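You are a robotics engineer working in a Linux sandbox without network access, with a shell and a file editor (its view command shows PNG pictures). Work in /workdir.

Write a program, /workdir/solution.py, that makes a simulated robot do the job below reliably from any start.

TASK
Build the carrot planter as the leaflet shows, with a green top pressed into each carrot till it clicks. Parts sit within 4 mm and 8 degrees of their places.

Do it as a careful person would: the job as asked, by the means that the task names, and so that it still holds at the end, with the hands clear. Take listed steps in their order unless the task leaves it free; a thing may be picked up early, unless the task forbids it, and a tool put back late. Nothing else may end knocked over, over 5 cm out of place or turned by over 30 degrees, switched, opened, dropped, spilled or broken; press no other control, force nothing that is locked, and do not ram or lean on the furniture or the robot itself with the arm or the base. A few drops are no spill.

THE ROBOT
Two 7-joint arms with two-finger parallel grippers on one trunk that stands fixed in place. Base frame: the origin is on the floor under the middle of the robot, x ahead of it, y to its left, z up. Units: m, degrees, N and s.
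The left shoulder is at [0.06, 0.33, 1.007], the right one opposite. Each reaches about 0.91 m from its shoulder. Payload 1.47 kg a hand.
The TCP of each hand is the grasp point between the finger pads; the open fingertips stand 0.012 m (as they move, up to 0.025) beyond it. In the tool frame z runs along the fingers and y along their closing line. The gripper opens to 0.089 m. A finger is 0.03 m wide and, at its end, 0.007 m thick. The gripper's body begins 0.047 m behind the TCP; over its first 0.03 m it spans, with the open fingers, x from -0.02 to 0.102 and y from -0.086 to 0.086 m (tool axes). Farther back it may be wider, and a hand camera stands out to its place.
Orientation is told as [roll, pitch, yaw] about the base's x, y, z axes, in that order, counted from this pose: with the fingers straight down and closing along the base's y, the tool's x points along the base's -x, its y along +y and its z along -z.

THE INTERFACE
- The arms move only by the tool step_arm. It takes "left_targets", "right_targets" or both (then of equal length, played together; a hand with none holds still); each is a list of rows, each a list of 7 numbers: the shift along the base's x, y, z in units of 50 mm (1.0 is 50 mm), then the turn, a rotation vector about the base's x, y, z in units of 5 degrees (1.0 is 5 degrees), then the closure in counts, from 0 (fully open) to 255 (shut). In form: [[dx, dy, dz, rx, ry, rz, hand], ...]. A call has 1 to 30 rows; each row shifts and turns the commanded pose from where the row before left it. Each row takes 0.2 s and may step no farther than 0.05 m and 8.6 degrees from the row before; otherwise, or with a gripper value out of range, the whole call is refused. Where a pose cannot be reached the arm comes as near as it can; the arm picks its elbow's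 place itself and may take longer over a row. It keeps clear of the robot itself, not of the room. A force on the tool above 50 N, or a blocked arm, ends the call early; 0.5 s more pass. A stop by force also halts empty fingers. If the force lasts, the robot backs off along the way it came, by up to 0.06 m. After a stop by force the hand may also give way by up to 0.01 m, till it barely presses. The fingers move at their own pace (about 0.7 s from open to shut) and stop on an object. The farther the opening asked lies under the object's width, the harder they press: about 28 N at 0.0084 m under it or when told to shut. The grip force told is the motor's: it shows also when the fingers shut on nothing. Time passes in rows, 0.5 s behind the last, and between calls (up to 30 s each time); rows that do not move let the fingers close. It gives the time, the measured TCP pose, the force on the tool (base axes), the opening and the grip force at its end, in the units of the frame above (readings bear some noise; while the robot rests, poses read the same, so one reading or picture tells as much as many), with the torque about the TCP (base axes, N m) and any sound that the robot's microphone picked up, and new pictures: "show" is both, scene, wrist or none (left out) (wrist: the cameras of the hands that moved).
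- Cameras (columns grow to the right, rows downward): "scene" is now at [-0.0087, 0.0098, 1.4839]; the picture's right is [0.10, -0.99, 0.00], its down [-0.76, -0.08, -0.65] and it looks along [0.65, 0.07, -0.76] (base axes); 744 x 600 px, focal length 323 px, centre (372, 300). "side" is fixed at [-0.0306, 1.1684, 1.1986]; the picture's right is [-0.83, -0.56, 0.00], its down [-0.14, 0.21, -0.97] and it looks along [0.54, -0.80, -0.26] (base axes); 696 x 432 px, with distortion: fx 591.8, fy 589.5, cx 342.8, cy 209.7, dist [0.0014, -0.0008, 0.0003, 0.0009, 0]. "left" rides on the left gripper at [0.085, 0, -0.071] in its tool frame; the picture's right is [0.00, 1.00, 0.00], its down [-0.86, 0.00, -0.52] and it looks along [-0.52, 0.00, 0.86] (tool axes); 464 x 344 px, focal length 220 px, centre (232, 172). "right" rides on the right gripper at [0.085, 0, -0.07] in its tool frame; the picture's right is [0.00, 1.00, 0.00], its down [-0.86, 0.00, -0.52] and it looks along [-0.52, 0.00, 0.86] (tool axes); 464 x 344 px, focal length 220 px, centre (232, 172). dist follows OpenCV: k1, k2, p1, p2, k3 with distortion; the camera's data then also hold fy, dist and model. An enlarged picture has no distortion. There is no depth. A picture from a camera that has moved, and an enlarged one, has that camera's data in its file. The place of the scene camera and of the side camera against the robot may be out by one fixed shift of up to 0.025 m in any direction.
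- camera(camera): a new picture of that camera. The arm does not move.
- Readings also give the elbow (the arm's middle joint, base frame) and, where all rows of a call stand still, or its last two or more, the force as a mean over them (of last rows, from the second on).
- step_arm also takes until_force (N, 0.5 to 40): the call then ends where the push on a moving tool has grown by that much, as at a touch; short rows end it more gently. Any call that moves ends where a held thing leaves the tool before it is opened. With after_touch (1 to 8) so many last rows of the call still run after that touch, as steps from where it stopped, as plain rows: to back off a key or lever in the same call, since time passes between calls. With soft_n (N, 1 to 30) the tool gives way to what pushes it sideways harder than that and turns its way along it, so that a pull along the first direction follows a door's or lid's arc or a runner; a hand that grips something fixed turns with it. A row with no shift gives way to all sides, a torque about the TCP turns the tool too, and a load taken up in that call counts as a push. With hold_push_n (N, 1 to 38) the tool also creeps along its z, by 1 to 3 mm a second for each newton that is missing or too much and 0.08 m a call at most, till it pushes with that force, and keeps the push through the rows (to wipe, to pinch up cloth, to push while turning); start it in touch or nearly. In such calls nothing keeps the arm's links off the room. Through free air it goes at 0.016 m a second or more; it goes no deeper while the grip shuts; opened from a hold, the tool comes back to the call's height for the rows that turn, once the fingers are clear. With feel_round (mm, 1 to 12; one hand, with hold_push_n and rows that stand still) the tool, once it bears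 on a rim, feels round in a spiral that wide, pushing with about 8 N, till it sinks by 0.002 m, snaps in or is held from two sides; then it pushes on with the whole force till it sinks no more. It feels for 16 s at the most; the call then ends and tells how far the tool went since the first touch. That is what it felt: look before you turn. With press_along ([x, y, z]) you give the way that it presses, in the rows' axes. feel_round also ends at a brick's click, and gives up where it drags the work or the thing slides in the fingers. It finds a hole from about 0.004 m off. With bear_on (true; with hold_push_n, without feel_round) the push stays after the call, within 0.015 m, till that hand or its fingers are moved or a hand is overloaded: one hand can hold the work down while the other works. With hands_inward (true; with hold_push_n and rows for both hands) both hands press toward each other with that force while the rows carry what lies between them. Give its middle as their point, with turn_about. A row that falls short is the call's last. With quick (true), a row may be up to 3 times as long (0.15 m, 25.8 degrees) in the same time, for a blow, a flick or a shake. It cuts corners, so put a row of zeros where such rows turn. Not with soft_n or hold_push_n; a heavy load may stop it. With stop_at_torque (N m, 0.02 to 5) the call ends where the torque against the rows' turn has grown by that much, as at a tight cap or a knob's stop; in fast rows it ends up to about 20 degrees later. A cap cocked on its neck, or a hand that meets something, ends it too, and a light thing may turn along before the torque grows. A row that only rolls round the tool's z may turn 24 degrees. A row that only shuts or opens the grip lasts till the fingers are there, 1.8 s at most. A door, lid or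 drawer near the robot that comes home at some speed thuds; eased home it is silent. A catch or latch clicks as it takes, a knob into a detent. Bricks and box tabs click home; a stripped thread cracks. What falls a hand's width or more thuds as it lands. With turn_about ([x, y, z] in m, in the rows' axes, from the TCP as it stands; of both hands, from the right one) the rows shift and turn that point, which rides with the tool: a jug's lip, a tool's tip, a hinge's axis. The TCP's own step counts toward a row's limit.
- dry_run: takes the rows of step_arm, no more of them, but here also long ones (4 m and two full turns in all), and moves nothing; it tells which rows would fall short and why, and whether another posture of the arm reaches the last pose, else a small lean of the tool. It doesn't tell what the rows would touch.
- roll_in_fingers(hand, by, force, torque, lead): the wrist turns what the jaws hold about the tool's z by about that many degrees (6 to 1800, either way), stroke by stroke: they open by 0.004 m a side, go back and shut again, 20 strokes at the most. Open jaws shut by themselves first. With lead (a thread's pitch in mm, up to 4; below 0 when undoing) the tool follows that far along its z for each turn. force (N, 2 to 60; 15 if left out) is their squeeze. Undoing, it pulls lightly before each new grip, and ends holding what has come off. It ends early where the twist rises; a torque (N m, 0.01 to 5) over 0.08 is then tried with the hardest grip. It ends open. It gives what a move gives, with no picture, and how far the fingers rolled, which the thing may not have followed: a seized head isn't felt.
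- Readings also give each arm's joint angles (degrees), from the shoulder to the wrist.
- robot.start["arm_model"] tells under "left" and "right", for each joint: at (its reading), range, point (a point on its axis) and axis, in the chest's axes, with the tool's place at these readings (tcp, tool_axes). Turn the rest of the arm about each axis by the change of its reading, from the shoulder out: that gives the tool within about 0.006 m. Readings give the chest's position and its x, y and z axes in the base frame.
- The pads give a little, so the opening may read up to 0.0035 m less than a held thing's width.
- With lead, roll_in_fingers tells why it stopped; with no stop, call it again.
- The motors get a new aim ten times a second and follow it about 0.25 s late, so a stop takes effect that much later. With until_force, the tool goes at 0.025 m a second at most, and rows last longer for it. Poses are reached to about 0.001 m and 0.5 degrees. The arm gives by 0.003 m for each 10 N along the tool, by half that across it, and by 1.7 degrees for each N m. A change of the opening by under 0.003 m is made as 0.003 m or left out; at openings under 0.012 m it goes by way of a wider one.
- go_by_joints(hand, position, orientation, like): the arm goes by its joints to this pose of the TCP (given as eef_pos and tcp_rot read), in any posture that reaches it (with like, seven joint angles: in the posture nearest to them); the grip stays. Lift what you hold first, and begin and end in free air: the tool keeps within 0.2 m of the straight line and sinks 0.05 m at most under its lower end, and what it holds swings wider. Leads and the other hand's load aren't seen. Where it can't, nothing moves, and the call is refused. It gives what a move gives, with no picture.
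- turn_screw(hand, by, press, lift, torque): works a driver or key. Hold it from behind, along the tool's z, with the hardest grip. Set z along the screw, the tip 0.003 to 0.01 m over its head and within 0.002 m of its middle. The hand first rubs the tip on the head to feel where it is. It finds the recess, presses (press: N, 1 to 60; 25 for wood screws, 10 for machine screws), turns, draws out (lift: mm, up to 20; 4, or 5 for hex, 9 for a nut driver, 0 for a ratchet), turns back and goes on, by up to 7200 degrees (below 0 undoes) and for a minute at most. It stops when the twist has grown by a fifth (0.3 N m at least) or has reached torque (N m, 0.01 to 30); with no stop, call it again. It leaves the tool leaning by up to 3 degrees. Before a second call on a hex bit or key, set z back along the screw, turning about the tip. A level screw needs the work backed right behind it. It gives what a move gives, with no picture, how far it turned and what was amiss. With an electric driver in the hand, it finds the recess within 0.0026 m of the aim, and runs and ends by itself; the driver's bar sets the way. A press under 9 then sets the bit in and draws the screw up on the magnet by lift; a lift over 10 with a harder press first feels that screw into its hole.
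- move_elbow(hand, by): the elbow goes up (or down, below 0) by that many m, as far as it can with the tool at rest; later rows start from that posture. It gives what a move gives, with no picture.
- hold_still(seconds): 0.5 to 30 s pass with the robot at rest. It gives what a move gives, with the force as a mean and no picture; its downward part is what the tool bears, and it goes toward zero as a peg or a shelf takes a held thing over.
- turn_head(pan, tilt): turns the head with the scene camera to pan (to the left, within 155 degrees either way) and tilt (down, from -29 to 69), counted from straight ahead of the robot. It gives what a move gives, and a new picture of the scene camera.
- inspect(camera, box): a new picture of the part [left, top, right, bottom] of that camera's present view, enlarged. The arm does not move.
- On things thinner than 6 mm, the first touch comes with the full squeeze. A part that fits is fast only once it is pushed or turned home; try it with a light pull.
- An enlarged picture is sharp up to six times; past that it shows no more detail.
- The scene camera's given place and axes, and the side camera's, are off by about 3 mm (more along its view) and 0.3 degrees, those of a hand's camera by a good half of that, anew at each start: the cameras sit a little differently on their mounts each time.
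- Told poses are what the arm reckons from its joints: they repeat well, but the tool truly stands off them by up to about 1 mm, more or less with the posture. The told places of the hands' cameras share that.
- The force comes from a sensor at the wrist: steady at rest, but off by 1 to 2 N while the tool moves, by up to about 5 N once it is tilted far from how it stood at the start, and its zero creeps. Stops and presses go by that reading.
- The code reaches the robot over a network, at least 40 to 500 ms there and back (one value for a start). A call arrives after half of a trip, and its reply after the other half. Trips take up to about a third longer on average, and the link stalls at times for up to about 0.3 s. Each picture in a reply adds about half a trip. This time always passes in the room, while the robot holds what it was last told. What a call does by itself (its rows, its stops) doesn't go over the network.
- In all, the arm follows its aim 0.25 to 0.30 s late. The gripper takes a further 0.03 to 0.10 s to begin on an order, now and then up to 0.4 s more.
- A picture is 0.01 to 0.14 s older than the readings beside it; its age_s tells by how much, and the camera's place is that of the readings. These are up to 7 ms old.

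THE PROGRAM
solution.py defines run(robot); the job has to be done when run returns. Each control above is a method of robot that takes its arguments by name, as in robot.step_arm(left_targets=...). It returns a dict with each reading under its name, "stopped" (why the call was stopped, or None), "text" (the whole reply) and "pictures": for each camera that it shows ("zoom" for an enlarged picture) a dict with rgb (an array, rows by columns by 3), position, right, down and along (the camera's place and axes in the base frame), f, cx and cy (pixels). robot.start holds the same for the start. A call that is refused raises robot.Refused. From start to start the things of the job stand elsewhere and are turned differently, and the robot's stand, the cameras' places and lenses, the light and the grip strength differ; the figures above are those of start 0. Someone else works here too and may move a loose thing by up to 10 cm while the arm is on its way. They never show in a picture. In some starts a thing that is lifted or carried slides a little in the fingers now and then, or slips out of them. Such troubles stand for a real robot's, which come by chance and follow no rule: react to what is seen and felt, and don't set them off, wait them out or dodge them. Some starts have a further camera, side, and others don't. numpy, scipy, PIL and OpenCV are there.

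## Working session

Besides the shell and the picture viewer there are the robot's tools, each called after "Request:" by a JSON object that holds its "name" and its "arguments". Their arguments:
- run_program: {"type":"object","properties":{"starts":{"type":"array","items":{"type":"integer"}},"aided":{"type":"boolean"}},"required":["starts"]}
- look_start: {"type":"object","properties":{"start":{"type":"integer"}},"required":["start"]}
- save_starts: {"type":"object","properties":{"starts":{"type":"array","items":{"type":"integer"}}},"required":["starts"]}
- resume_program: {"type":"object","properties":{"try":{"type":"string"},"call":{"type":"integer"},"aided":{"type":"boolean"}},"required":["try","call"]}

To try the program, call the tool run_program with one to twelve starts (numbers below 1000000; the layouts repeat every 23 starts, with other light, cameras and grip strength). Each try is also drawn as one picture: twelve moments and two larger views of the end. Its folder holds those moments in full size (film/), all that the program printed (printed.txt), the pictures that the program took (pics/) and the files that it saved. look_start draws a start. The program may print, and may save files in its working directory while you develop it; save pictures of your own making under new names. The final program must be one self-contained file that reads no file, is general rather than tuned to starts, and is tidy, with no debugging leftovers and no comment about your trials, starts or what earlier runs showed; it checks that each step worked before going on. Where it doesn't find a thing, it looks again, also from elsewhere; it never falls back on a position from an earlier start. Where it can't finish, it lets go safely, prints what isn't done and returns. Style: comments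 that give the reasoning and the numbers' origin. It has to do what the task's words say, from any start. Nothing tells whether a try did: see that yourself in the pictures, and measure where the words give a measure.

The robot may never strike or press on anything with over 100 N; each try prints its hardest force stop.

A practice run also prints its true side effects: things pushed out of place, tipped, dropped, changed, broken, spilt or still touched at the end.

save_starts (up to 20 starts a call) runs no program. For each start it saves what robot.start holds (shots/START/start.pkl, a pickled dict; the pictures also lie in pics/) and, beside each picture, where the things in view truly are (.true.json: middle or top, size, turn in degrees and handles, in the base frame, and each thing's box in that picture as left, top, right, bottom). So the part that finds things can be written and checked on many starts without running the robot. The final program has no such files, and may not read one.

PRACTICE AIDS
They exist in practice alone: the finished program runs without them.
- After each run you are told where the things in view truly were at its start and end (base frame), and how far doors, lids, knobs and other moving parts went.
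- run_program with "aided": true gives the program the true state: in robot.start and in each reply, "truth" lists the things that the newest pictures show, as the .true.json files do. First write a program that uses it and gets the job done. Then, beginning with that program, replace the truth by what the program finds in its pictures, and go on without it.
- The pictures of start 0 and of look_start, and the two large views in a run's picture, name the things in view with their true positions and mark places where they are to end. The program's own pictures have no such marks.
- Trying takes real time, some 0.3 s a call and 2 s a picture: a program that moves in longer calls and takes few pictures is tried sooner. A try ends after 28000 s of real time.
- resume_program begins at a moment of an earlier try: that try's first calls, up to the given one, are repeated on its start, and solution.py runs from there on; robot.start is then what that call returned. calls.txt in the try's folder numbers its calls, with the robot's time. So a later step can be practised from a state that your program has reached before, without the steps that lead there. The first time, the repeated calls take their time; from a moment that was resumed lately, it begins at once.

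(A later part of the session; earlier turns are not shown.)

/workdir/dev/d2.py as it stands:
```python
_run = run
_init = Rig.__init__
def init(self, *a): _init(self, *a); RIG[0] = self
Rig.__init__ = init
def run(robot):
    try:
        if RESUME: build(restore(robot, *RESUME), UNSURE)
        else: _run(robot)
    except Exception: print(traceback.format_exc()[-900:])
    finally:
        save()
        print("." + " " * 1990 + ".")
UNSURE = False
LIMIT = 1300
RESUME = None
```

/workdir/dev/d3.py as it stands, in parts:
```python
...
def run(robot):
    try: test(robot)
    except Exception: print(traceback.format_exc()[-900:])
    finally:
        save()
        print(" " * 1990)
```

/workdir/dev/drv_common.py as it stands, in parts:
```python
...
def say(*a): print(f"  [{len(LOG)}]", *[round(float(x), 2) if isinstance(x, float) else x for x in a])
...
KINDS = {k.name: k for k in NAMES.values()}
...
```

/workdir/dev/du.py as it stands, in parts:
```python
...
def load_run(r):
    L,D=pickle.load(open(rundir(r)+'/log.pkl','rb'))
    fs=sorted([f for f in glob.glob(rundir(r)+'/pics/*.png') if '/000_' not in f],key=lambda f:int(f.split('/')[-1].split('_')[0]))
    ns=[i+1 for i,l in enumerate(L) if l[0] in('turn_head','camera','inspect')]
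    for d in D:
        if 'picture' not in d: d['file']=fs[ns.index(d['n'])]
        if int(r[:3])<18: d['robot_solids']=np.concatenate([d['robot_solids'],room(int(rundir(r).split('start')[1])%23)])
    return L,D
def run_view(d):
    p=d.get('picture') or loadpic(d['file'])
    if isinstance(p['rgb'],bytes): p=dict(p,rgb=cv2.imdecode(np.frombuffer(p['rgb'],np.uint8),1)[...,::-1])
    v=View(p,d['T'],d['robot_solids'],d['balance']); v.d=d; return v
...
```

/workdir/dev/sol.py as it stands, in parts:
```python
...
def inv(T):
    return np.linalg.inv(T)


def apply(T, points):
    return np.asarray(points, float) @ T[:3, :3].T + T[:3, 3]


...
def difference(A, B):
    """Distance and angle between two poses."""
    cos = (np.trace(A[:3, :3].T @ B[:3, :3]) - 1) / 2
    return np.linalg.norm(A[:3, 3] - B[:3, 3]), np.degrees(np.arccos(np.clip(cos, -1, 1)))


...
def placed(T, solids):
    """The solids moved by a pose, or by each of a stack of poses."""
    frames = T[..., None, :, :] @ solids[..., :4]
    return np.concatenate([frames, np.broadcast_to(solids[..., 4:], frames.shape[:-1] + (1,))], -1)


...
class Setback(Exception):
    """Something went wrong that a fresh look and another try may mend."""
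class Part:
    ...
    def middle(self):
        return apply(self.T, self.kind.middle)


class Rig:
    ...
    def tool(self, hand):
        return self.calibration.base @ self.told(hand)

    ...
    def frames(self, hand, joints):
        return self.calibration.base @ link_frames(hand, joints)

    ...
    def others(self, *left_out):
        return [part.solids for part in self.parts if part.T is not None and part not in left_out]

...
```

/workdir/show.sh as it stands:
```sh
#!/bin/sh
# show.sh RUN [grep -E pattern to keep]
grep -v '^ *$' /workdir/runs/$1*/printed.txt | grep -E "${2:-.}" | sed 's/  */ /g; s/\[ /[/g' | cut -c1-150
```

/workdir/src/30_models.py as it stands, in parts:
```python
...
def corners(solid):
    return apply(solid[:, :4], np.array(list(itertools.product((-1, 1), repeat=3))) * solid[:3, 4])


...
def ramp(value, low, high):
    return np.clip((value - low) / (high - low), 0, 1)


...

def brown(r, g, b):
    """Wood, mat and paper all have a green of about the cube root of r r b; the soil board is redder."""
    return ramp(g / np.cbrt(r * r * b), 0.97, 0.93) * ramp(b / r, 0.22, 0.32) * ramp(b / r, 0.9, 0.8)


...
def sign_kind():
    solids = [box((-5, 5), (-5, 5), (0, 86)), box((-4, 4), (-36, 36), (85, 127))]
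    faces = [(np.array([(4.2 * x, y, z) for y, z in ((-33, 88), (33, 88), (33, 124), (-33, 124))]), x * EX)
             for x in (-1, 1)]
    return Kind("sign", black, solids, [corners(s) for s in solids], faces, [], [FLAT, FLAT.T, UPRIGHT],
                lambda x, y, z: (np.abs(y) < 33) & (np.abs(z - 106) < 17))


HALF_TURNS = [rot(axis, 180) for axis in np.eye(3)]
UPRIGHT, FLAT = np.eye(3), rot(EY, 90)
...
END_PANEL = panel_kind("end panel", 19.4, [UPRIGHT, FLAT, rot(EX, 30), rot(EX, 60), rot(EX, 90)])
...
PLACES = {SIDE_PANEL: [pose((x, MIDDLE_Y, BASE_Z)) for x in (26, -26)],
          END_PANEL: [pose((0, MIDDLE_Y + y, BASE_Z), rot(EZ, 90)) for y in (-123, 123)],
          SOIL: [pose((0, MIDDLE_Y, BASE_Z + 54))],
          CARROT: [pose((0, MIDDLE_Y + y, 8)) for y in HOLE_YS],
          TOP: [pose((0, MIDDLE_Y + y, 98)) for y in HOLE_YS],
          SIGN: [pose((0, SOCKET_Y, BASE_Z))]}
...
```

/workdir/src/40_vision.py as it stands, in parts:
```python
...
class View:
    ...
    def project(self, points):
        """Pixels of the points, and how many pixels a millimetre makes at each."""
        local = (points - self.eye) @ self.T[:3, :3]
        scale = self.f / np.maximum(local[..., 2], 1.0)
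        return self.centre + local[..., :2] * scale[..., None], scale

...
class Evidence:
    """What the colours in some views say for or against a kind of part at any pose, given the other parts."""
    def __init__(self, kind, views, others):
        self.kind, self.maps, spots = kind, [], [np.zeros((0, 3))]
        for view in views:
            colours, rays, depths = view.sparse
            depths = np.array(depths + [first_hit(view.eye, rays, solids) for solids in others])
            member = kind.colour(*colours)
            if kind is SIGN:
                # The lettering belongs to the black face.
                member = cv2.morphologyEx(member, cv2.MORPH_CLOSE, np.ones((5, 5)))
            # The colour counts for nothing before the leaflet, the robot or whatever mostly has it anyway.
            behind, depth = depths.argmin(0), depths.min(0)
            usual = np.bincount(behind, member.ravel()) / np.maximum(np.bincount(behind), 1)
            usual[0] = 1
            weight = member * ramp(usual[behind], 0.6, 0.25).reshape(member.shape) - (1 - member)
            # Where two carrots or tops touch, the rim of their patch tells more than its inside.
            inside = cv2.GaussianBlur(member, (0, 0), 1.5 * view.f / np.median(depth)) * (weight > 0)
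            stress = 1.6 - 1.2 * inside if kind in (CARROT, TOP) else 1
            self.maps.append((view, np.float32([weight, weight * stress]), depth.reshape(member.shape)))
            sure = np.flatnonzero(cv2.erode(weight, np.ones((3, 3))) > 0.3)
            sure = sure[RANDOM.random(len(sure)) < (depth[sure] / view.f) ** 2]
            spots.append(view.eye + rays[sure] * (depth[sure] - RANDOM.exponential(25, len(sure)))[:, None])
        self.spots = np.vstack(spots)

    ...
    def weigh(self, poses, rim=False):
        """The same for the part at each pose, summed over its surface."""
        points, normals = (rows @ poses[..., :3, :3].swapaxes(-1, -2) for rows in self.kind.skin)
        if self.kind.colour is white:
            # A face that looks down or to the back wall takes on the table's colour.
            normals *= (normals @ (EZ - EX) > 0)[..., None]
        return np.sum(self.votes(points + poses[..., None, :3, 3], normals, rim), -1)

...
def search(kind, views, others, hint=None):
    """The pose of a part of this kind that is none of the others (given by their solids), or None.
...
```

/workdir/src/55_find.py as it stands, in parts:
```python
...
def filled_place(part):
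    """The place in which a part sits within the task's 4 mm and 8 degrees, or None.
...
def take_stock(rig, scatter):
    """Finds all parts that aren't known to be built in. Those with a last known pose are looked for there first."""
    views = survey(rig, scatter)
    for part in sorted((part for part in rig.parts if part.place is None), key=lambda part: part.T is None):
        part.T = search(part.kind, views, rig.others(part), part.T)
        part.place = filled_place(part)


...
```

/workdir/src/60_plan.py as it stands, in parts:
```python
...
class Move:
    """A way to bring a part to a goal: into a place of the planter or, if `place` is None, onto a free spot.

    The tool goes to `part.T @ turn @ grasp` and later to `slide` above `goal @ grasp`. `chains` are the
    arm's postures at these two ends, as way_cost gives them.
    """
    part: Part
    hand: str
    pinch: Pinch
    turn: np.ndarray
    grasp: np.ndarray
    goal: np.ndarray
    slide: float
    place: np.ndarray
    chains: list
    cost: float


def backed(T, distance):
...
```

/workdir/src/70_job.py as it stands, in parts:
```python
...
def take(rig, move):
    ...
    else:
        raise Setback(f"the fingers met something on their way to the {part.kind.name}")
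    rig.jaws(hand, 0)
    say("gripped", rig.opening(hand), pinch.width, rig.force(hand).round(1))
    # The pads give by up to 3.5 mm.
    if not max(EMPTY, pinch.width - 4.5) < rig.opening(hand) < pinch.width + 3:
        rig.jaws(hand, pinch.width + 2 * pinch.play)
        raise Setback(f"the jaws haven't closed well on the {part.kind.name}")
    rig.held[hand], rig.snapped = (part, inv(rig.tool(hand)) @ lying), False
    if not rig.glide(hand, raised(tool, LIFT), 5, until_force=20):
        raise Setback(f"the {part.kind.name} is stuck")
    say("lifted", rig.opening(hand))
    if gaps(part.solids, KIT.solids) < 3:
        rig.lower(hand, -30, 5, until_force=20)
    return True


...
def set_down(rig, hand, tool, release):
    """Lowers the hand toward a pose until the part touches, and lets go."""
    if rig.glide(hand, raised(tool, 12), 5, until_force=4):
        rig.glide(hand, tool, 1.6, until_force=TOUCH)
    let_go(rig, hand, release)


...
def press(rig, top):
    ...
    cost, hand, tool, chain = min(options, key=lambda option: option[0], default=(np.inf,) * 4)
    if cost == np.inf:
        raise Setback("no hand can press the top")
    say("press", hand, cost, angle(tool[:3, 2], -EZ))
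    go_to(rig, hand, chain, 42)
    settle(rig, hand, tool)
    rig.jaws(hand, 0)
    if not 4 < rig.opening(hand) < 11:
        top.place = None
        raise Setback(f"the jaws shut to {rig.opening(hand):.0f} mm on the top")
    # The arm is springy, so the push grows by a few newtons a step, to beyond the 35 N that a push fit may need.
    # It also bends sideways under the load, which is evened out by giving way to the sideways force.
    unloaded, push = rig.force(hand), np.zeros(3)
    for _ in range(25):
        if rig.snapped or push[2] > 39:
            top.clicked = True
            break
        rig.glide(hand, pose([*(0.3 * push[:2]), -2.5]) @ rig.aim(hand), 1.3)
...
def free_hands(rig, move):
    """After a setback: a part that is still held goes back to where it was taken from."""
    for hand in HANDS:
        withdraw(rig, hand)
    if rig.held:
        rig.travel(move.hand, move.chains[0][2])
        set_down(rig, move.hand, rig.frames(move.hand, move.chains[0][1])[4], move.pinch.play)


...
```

View /tmp/m.png

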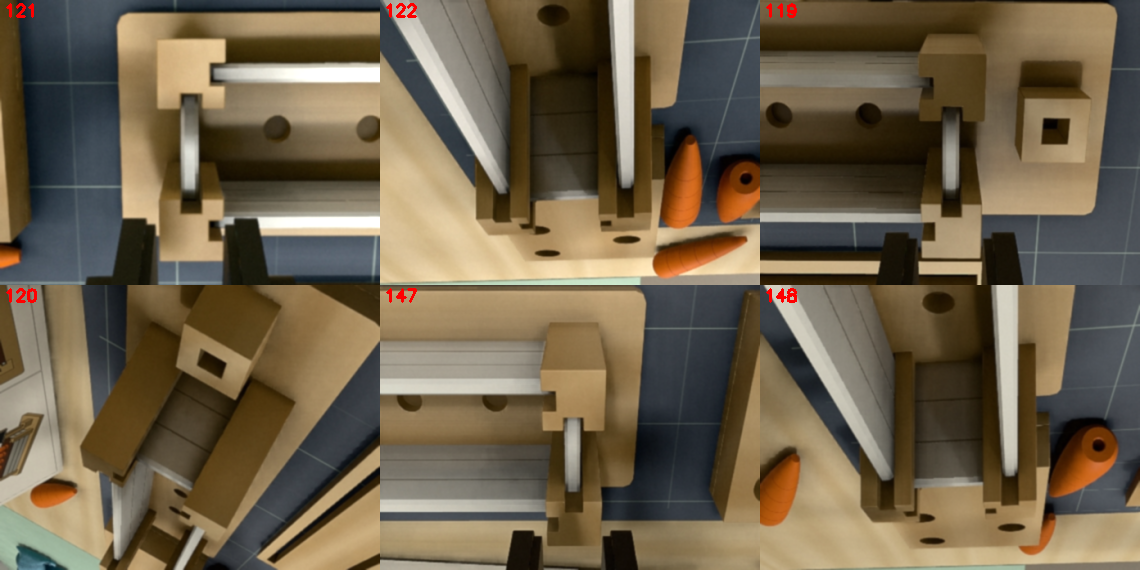

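```bash
cd /workdir && ./show.sh 022_start9 | tail -n +90 | grep -v "ENTER\|down\|in hand\|observer\|lifted" | cut -c1-140 | head -60
```

```text
 [314] adapted 20.0
Setback: the end panel doesn't go in
455 end panel [-132. 331. 27.] l w6 d5.0 o0 tilt 21>20 az-0 slide 29 cost 21.2 643.5
 [459] seen 2v 40/45 end panel [-129.2 331.2 0.2] tilt 6.1 share 0.90 moved [-0.5 -0.3 -0.2] [-0.3 0.7 -0.2] err [-0.22 0.25 -0.68] 6
 [462] short by [-1.1 0.7 0.3] [0. -0.3 -0.3] [0. 0. 0.]
 [463] gripped 5.9 6 [0.2 -0.4 -0.1]
Setback: the end panel doesn't go in
604 end panel [-134. 326. 30.] l w6 d5.0 o-0 tilt 12>20 az-0 slide 29 cost 24.1 835.2
 [608] seen 2v 36/39 end panel [-128.9 332.2 3.9] tilt 16.5 share 0.97 moved [0.3 0.1 -0.3] [0. -0. -0.3] err [-0.26 0.57 -0.82] 16
 [611] short by [-0.1 0.8 0.7] [0.4 0.2 -0.4] [0. 0. 0.]
 [612] gripped 5.9 6 [1.8 0.3 1.1]
 [619] adapted 25.71
 [633] adapted 28.57
 [699] adapted 31.43
Setback: the end panel doesn't go in
743 ASIDE end panel [-163. 327. 15.] l w54 d6.0 o-8 tilt 13>20 az108 slide 5 cost 21.9 1004.9
 [747] seen 2v 93/96 end panel [-139.1 332.3 22.1] tilt 103.4 share 0.84 moved [-2.1 -0.5 1.5] [0.5 -1.2 0.2] err [-0.44 0.06 1.21] 105
 [750] short by [-0.2 0.5 0.4] [0.5 -0. -0.7] [0. 0. 0.]
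 [751] gripped 54.0 54 [0.5 -0. -0.6]
 [760] laid end panel [-236.4 511.1 -5.5] tilt 87.2 share 1.00 moved [0. 0. 0.] [0. 0. 0.] err [-0.71 -0.78 0.3 ] 90
 [760] off [1. 3.1]
760 end panel [-211. 520. -4.] l w39 d2.0 o-8 tilt 7>80 az-90 slide 34 cost 36.2 1060.1
 [764] seen 2v 91/93 end panel [-236.8 511.3 -4.9] tilt 87.0 share 0.93 moved [-0.4 0.2 0.6] [-0.3 -0.3 -0.7] err [-1. -0.93 0.94] 90
 [767] short by [0.2 0. 0.6] [0.3 -0.3 -0.3] [0. 0. 0.]
 [768] gripped 38.9 38.8 [0.4 0. -0.3]
 [776] adapted 34.29
Setback: the end panel doesn't go in
903 end panel [-209. 521. -4.] l w39 d2.0 o-8 tilt 6>80 az-90 slide 34 cost 37.3 1218.1
 [908] seen 2v 90/90 end panel [-236.8 510.9 -2.9] tilt 91.0 share 0.85 moved [-2.3 -0.3 -0.8] [0.2 -3.1 -1.3] err [-0.57 0.09 1.04] 90
 [911] short by [0.3 0.2 -0.8] [0.4 -0.2 -0.2] [-1.5 0. 0. ]
 [912] gripped 38.9 38.8 [0.2 -0.9 2. ]
 [918] adapted 34.29
Setback: the end panel doesn't go in
1034 end panel [-209. 522. -5.] l w39 d2.0 o-8 tilt 3>90 az-90 slide 34 cost 42.5 1400.8
 [1038] seen 2v 98/101 end panel [-185. 530. -2.5] tilt 92.6 share 0.92 moved [-1.2 -0.8 1.5] [-0.2 0.4 0.7] err [-1.47 -0.59 0.61] 90
 [1041] short by [0.1 0.6 0.5] [0.5 -0.7 -0.8] [0. 0. 0.]
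 [1042] gripped 38.9 38.8 [0.8 -0.8 -0.5]
 [1048] adapted 40.0
Setback: the end panel doesn't go in
1156 end panel [-208. 522. -5.] l w39 d2.0 o-0 tilt 7>80 az-90 slide 40 cost 38.4 1576.3
 [1160] seen 2v 92/95 end panel [-234.5 512.1 -5.3] tilt 87.2 share 0.93 moved [-0.7 -1. 1.3] [-0.1 0.2 0.4] err [-1.55 -0.97 0.49] 90
 [1163] short by [0.4 0.2 -0.6] [0.4 -0.7 -0.3] [0. 0. 0.]
 [1164] gripped 38.9 38.8 [0.5 -0.6 -0.4]
 [1172] adapted 40.0
Setback: the end panel doesn't go in
Traceback (most recent call last):
 File "solution.py", line 2068, in run
 else: _run(robot)
 ~~~~^^^^^^^
 File "solution.py", line 1978, in run
 build(rig)
 ~~~~~^^^^^
 File "solution.py", line 1949, in build
 snapshot(rig)
 ~~~~~~~~^^^^^
 File "solution.py", line 2045, in snapshot
 if len(LOG) > LIMIT and not rig.held: raise RuntimeError("limit")
 ^^^^^^^^^^^^^^^^^^^^^^^^^^^
RuntimeError: limit
calls 1303 real in calls 1455 cpu 291
```

```bash
cd /workdir && python - <<'E'
p='src/40_vision.py';s=open(p).read()
s=s.replace('''            weight = member * ramp(usual[behind], 0.6, 0.25).reshape(member.shape) - (1 - member)
''','''            # White in deep shade takes on the colour of the wood around it, so such pixels say nothing against it.
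            against = (1 - member) * (1 - shade(*colours) * (kind.colour is white))
            weight = member * ramp(usual[behind], 0.6, 0.25).reshape(member.shape) - against
''')
open(p,'w').write(s)
p='src/30_models.py';s=open(p).read()
s=s.replace('''def brown(r, g, b):''','''def shade(r, g, b):
    return ramp(r, 105, 80) * ramp(b / r, 1, 0.9)


def brown(r, g, b):''')
s=s.replace("[corners(s) for s in solids], faces, [], [FLAT, FLAT.T, UPRIGHT],","[corners(s) for s in solids], faces, HALF_TURNS[2:], [FLAT, UPRIGHT],")
open(p,'w').write(s)
p='src/55_find.py';s=open(p).read()
s=s.replace('''    """Finds all parts that aren't known to be built in. Those with a last known pose are looked for there first."""''','''    """Finds all parts that aren't known to be built in. Those with a last known pose are looked for there first.

    A part that was felt going into its place and is seen nowhere else is still there, hidden by its neighbours.
    """''')
s=s.replace('''        part.T = search(part.kind, views, rig.others(part), part.T)
        part.place = filled_place(part)
''','''        found = search(part.kind, views, rig.others(part), part.T)
        if found is None or part.T is not None and difference(found, part.T)[0] > 4: say("stock", part.kind.name, part.T is not None and part.middle.round(), found is not None and apply(found, part.kind.middle).round())
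        if found is not None or filled_place(part) is None:
            part.T = found
        part.place = filled_place(part)
''')
open(p,'w').write(s)
p='src/70_job.py';s=open(p).read()
s=s.replace("        top.place = None\n        raise Setback(f\"the jaws shut to","        top.T = top.place = None\n        raise Setback(f\"the jaws shut to")
s=s.replace("    rig.held[hand], rig.snapped = (part, inv(rig.tool(hand)) @ lying), False\n","    rig.held[hand], rig.snapped, move.origin = (part, inv(rig.tool(hand)) @ lying), False, lying\n")
s=s.replace("        set_down(rig, move.hand, rig.frames(move.hand, move.chains[0][1])[4], move.pinch.play)","        set_down(rig, move.hand, move.origin @ inv(rig.held[move.hand][1]), move.pinch.play)")
open(p,'w').write(s)
p='src/60_plan.py';s=open(p).read()
s=s.replace("    chains: list\n    cost: float\n","    chains: list\n    cost: float\n    origin: np.ndarray = None\n")
open(p,'w').write(s)
p='dev/d2.py';s=open(p).read()
s+='''
_stock = take_stock; STOCKS = [0]
def take_stock(*a):
    STOCKS[0] += 1
    if STOCKS[0] > 7: raise RuntimeError("limit")
    _stock(*a)
'''
s=s.replace('print("." + " " * 1990 + ".")','print(" " * 1990)').replace("LIMIT = 1300","LIMIT = 1500")
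open(p,'w').write(s)
E
./build.sh dev/drv_common.py dev/d2.py; cd dev; python - <<'E'
from du import *
for r,ns in (('022_start9',(121,122)),('022_start5',(119,120)),('022_start5',(147,148))):
    L,D=load_run(r)
    views=[run_view(d) for d in D if d['n'] in ns];v=views[0]
    parts=v.d['parts']
    T=min([T for n,T in parts if n=='end panel' and abs(T[0,3])<5],key=lambda T:np.linalg.norm(v.project(T[:3,3])[0]-v.size/2))
    print(Evidence(END_PANEL,views,[placed(U,KINDS[n].solids) for n,U in parts if U is not T]).weigh(T))
# empty slot, seen while the panel still hovers
L,D=load_run('022_start9')
for ns in ((93,94,95),(109,110,111)):
    views=[run_view(d) for d in D if d['n'] in ns];parts=views[0].d['parts']
    print('empty',[Evidence(END_PANEL,views,[placed(U,KINDS[n].solids) for n,U in parts]).weigh(T) for T in PLACES[END_PANEL]])
E
```

```text
[ 6.98 45.29]
[ 3.39 42.58]
[ 8.23 46.91]
empty [array([-1.79,  5.47]), array([-1.6 ,  8.74])]
empty [array([0., 0.]), array([-0.64,  4.09])]
```

Request:
{"name": "run_program", "arguments": {"starts": [9,5], "aided": true}}

```text
start 9: the program ran to its end; ended at 1166 s after 701 calls; force stops 0; side effects: none; picture: runs/023_start9/film.png
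truly, at the start (base frame, m): long side panel middle [0.608, -0.093, 0.775], turned -96.0 degrees; short end panel middle [0.596, 0.159, 0.775], turned -96.0 degrees; long side panel middle [0.563, -0.088, 0.775], turned -96.0 degrees; short end panel middle [0.604, 0.239, 0.775], turned -96.0 degrees; soil board middle [0.499, -0.082, 0.764], turned -96.0 degrees; wooden carrot middle [0.56, 0.286, 0.76], turned -157.0 degrees; wooden carrot middle [0.631, 0.222, 0.76], turned 12.0 degrees; wooden carrot middle [0.482, 0.148, 0.76], turned 104.0 degrees; wooden carrot middle [0.666, 0.179, 0.76], turned -12.0 degrees; wooden carrot middle [0.654, 0.386, 0.752], turned 120.0 degrees; garden sign middle [0.715, -0.396, 0.811], turned -96.0 degrees; carrot top middle [0.63, -0.342, 0.78], turned -96.0 degrees; carrot top middle [0.671, -0.407, 0.754], turned -165.0 degrees; carrot top middle [0.618, -0.461, 0.78], turned -96.0 degrees; carrot top middle [0.765, -0.351, 0.751], turned 143.0 degrees; carrot top middle [0.67, -0.454, 0.754], turned -54.0 degrees
truly, at the end (base frame, m): long side panel middle [0.728, -0.085, 0.791], turned -96.0 degrees; short end panel middle [0.689, -0.205, 0.791], turned 174.0 degrees; long side panel middle [0.676, -0.079, 0.791], turned -96.0 degrees; short end panel middle [0.715, 0.04, 0.791], turned -6.0 degrees; soil board middle [0.703, -0.082, 0.822], turned -96.0 degrees; wooden carrot middle [0.706, -0.04, 0.806], turned 120.0 degrees; wooden carrot middle [0.697, -0.124, 0.806], turned -154.0 degrees; wooden carrot middle [0.711, 0.001, 0.806], turned -6.0 degrees; wooden carrot middle [0.693, -0.166, 0.806], turned -48.0 degrees; wooden carrot middle [0.702, -0.082, 0.806], turned 78.0 degrees; garden sign middle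 [0.385, -0.535, 0.745], turned 55.0 degrees; carrot top middle [0.706, -0.04, 0.876], turned -96.0 degrees; carrot top middle [0.698, -0.124, 0.876], turned 84.0 degrees; carrot top middle [0.711, 0.001, 0.876], turned -96.0 degrees; carrot top middle [0.693, -0.166, 0.876], turned 84.0 degrees; carrot top middle [0.702, -0.082, 0.876], turned 84.0 degrees
File "solution.py", line 1833, in put
    measure(rig, move, 2.5)
    ~~~~~~~^^^^^^^^^^^^^^^^
  File "solution.py", line 1770, in measure
    views = look_at(rig, CAMERAS, apply(part.T, part.kind.points))
                                  ~~~~~^^^^^^^^^^^^^^^^^^^^^^^^^^
  File "solution.py", line 56, in apply
    return np.asarray(points, float) @ T[:3, :3].T + T[:3, 3]
                                       ~^^^^^^^^
TypeError: 'NoneType' object is not subscriptable

calls 701 real in calls 993 cpu 122

start 5: the program ran to its end; ended at 1496 s after 825 calls; force stops 0; side effects: none; picture: runs/023_start5/film.png
truly, at the start (base frame, m): long side panel middle [0.563, 0.07, 0.775], turned -95.0 degrees; short end panel middle [0.551, 0.322, 0.775], turned -95.0 degrees; long side panel middle [0.517, 0.074, 0.775], turned -95.0 degrees; short end panel middle [0.556, 0.415, 0.78], turned -95.0 degrees; soil board middle [0.454, 0.079, 0.764], turned -95.0 degrees; wooden carrot middle [0.519, 0.354, 0.766], turned -71.0 degrees; wooden carrot middle [0.643, 0.488, 0.757], turned 167.0 degrees; wooden carrot middle [0.614, 0.348, 0.76], turned -18.0 degrees; wooden carrot middle [0.829, 0.357, 0.752], turned 130.0 degrees; wooden carrot middle [0.458, 0.347, 0.76], turned -72.0 degrees; garden sign middle [0.674, -0.231, 0.811], turned -95.0 degrees; carrot top middle [0.62, -0.316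, 0.754], turned 120.0 degrees; carrot top middle [0.717, -0.205, 0.752], turned -100.0 degrees; carrot top middle [0.629, -0.181, 0.754], turned -18.0 degrees; carrot top middle [0.628, -0.236, 0.754], turned -25.0 degrees; carrot top middle [0.718, -0.296, 0.751], turned 33.0 degrees
truly, at the end (base frame, m): long side panel middle [0.683, 0.079, 0.791], turned -95.0 degrees; short end panel middle [0.645, -0.041, 0.791], turned -5.0 degrees; long side panel middle [0.631, 0.084, 0.791], turned -95.0 degrees; short end panel middle [0.667, 0.204, 0.791], turned 175.0 degrees; soil board middle [0.657, 0.081, 0.822], turned 85.0 degrees; wooden carrot middle [0.652, 0.04, 0.806], turned -160.0 degrees; wooden carrot middle [0.649, -0.002, 0.806], turned 86.0 degrees; wooden carrot middle [0.663, 0.164, 0.806], turned -63.0 degrees; wooden carrot middle [0.66, 0.123, 0.806], turned -61.0 degrees; wooden carrot middle [0.656, 0.081, 0.806], turned 152.0 degrees; garden sign middle [0.641, -0.085, 0.827], turned -95.0 degrees; carrot top middle [0.649, -0.003, 0.876], turned 85.0 degrees; carrot top middle [0.66, 0.123, 0.876], turned 85.0 degrees; carrot top middle [0.656, 0.081, 0.876], turned 85.0 degrees; carrot top middle [0.663, 0.164, 0.876], turned 85.0 degrees; carrot top middle [0.653, 0.039, 0.876], turned 85.0 degrees
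0.1  0.2] [-0.4  0.3 -0.6] err [0.06 0.36 0.04] 0
  [825] seen 1v 12/43 top [  1.1 -64.1  98.5] tilt 0.9 share 0.87 moved [ 0.9 -0.9 -0.1] [ 0.3 -0.8 -0.1] err [ 0.43  0.93 -0.36] 0
  [825] seen 1v 15/43 top [  0.4 -22.4  98.7] tilt 0.4 share 0.98 moved [ 0.9 -0.9  0.3] [ 0.2 -0.3  0.3] err [-0.26  0.57 -0.14] 1
  [825] seen 1v -2/59 sign [  -3.3 -146.2   16. ] tilt 1.6 share 0.92 moved [-2.7  0.5 -0.5] [ 0.2  1.6 -0.4] err [-1.11  1.16 -0.5 ] 0
The planter is built.
calls 825 real in calls 1213 cpu 146
```

```bash
cd /workdir && cat > dev/sumry.py <<'E'
import sys,re,glob
# compact digest of a run's log: one line per move, with only the unusual numbers
for d in sorted(sum((glob.glob(f'/workdir/runs/{a}*') for a in sys.argv[1:]),[])):
    out=[d.split('/')[-1]+':']
    for l in open(d+'/printed.txt'):
        l=' '.join(l.split()).replace('[ ','[')
        if not l: continue
        n=(re.match(r'\[(\d+)\]',l) or [0,''])[1]
        nums=lambda s:[float(x) for x in re.findall(r'-?\d+\.?\d*',s)]
        if m:=re.match(r'(\d+) (ASIDE )?([a-z ]+) \[.*\] (\w) w(\d+) d\S+ o\S+ tilt (\S+) az\S+ slide (\d+) cost (\S+)',l):
            out.append(f"| {m[1]}{'*' if m[2] else ' '}{m[3].split()[0]} {m[4]}{m[5]} {m[6]} c{float(m[8]):.0f}")
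        elif m:=re.search(r'seen (\d)v (-?\d+)/(\d+) (\w+).* share (\S+) moved \[(.*?)\]',l):
            if float(m[5])<0.65 or int(m[2])<=0 or max(map(abs,nums(m[6])))>2.2: out.append(f"({n} seen {m[4]} {m[1]}v {m[2]}/{m[3]} s{m[5]} mv[{m[6]}])")
        elif m:=re.search(r'in hand (\d)v (\d) .* share (\S+) moved \[(.*?)\] \[(.*?)\]',l):
            if float(m[3])<0.6 or max(map(abs,nums(m[4])+nums(m[5])))>3.5 or m[1]=='1': out.append(f"({n} hand {m[1]}v s{m[3]} [{m[4]}][{m[5]}])")
        elif 'short by' in l:
            if max(map(abs,nums(l)[1:4]))>2.4: out.append(f"({n} short {nums(l)[1:4]})")
        elif 'gripped' in l:
            v=nums(l);g=v[1]
            if abs(v[1]-v[2])>1.5 or max(map(abs,v[3:6]))>4: out.append(f"({n} grip {v[1:]})")
        elif 'lifted' in l:
            if abs(nums(l)[1]-g)>0.7: out.append(f"({n} lifted {nums(l)[1]})")
        elif 'observer' in l:
            if 'False' in l: out.append(f'({n} NO OBSERVER)')
        elif 'ENTER' in l:
            if 'False' in l: out.append(f'({n} miss)')
        elif ' down ' in l:
            v=nums(l)
            if v[1]-v[2]>3.4: out.append(f'({n} down {v[1]})')
        elif 'crown' in l:
            if nums(l)[-1]<=0.5: out.append('nc')
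        elif ' push ' in l: push=nums(l)[-1]; out[-1:]=[out[-1],f'F{push:.0f}'] if out[-1][0]!='F' else [f'F{push:.0f}']
        elif 'heard: snap' in l or ' laid ' in l or 'adapted' in l: pass
        elif ' press ' in l and l[0]=='[': out.append('P'+l.split()[2][0])
        elif ' off ' in l:
            if max(nums(l)[1:])>6: out.append(f'({n} off {nums(l)[1:]})')
        else: out.append('{'+l[:130]+'}')
    print(' '.join(out))
E
python dev/sumry.py 023; ./show.sh 023_start9 | tail -32 | head -16
```

```text
023_start5: {[32] stock end panel [-130. 330. 27.] [-130. 343. 33.]} | 32 side l6 1>0 c4 | 60 side l6 1>0 c2 | 91 end l6 13>10 c14 | 122 end l6 37>0 c13 | 149 soil l58 0>0 c4 (158 grip [58.0, 58.0, -1.4, 0.8, 4.1]) (171 miss) (184 seen soil 3v -3/112 s0.92 mv[-0. -0.4 0.2]) | 184 carrot l29 25>80 c10 | 213 carrot l29 64>70 c10 | 242 carrot r29 57>30 c12 (261 hand 3v s0.64 [0.2 1.6 -0.5][-0.1 0.2 14.7]) | 274*carrot l29 29>15 c7 | 293 carrot l29 55>30 c10 | 323*carrot l29 23>5 c15 | 343 carrot l29 6>80 c10 (358 hand 2v s0.79 [-4.3 0. -0.8][-0.1 2.6 -0.6]) | 369 top r32 3>90 c13 Pr F17 | 417*top r33 9>7 c9 (439 off [5.7, 8.8]) | 439 top l32 5>90 c11 Pl F16 | 491*top r14 2>3 c12 {Setback: the right arm finds no free way} | 532*top r3 4>3 c12 | 548 top l32 3>90 c11 Pl F15 | 597*top r14 2>3 c15 {Setback: the right arm finds no free way} | 638*top r14 2>3 c18 | 657 top l32 4>90 c16 Pl F15 | 707*sign r10 79>10 c15 | 726*top r60 4>3 c9 | 742 top l32 3>90 c11 Pl F16 | 791 sign r72 10>80 c14 (825 seen sign 1v -2/59 s0.92 mv[-2.7 0.5 -0.5]) {The planter is built.} {calls 825 real in calls 1213 cpu 146}
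023_start9: | 29 side r6 10>10 c5 | 58 side r6 10>10 c4 | 90 end l6 20>20 c16 | 119 end r6 31>30 c18 (146 seen end 1v 4/43 s0.61 mv[-0. 0.9 0.5]) | 146 soil r58 10>10 c5 (174 seen soil 3v -3/106 s0.91 mv[0. 0.1 0.1]) | 174 carrot l29 53>70 c10 | 202 carrot l29 18>70 c11 | 231 carrot l29 8>80 c11 {260 SHOVE carrot [-102. 316. 13.] by [-1. 36. 0.] t7 turn 0 c12 439.4} {[268] stroke True [0.2 -0.1 0. ]} (271 off [6.6, 5.5]) | 271*carrot l18 11>5 c11 | 287 carrot r29 16>70 c14 {319 SHOVE carrot [-63. 277. 13.] by [-1. -57. 0.] t0 turn 7 c15 557.1} {[326] stroke True [0.2 0.2 -0.2]} (329 off [6.5, 4.5]) | 329*carrot l18 64>25 c22 (338 grip [15.7, 17.5, 0.3, 0.1, -0.5]) | 347 carrot r29 15>70 c14 | 381 top r8 20>20 c5 Pr F17 | 429 top r8 20>20 c5 Pr F17 | 475*top r33 5>3 c12 (484 grip [31.1, 33.0, 1.1, -0.6, 1.6]) (493 off [7.3, 10.6]) | 493 top r32 3>90 c10 Pr F18 | 539*sign r10 60>30 c16 | 559*top r60 4>3 c10 | 577 top r32 2>90 c10 Pr F18 | 624*top r33 18>27 c12 (634 grip [30.8, 33.0, -0.7, 1.0, -0.8]) (642 off [6.8, 9.6]) | 642 top r32 4>90 c10 Pr F15 | 687 sign r72 9>80 c14 {REFUSED 697 the sign has left the fingers} {TEXT 698 ['heard: thud']} {Traceback (most recent call last):} {File "solution.py", line 2081, in run} {else: _run(robot)} {~~~~^^^^^^^} {File "solution.py", line 1991, in run} {build(rig)} {~~~~~^^^^^} {File "solution.py", line 1979, in build} {(lay if move.place is None else put)(rig, move)} {~~~~~~~~~~~~~~~~~~~~~~~~~~~~~~~~~~~~^^^^^^^^^^^} {File "solution.py", line 1833, in put} {measure(rig, move, 2.5)} {~~~~~~~^^^^^^^^^^^^^^^^} {File "solution.py", line 1770, in measure} {views = look_at(rig, CAMERAS, apply(part.T, part.kind.points))} {~~~~~^^^^^^^^^^^^^^^^^^^^^^^^^^} {File "solution.py", line 56, in apply} {return np.asarray(points, float) @ T[:3, :3].T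 + T[:3, 3]} {~^^^^^^^^} {TypeError: 'NoneType' object is not subscriptable} {calls 701 real in calls 993 cpu 122}
 TEXT 682 ['heard: snap']
 [682] push 7.9 [2.2 1.6 -1.5] [-0.8 -0.3 15.3]
 [687] seen 2v 30/62 top [0.2 -64.1 98.7] tilt 0.4 share 0.90 moved [0.4 0.1 -0.7] [-0.6 -0.1 -30.6] err [-0.88 -0.39 -0.03] 0
687 sign [-165. -502. -3.] r w72 d2.0 o0 tilt 9>80 az0 slide 0 cost 14.0 1135.2
 [691] seen 2v 131/131 sign [-148.7 -563.4 -3.6] tilt 89.4 share 0.71 moved [-0.1 -0. 0.6] [-0.4 0.2 -0. ] err [-0.09 -0.24 -0.82] 90
 [694] short by [-0.3 0. 0.2] [-1.1 1. -1.2] [0. 0. 0.]
 [695] gripped 72.0 72 [-1. 0.6 -1.3]
 [696] lifted 72.0
REFUSED 697 the sign has left the fingers
 TEXT 698 ['heard: thud']
 [701] observer True
Traceback (most recent call last):
 File "solution.py", line 2081, in run
 else: _run(robot)
 ~~~~^^^^^^^
 File "solution.py", line 1991, in run
```

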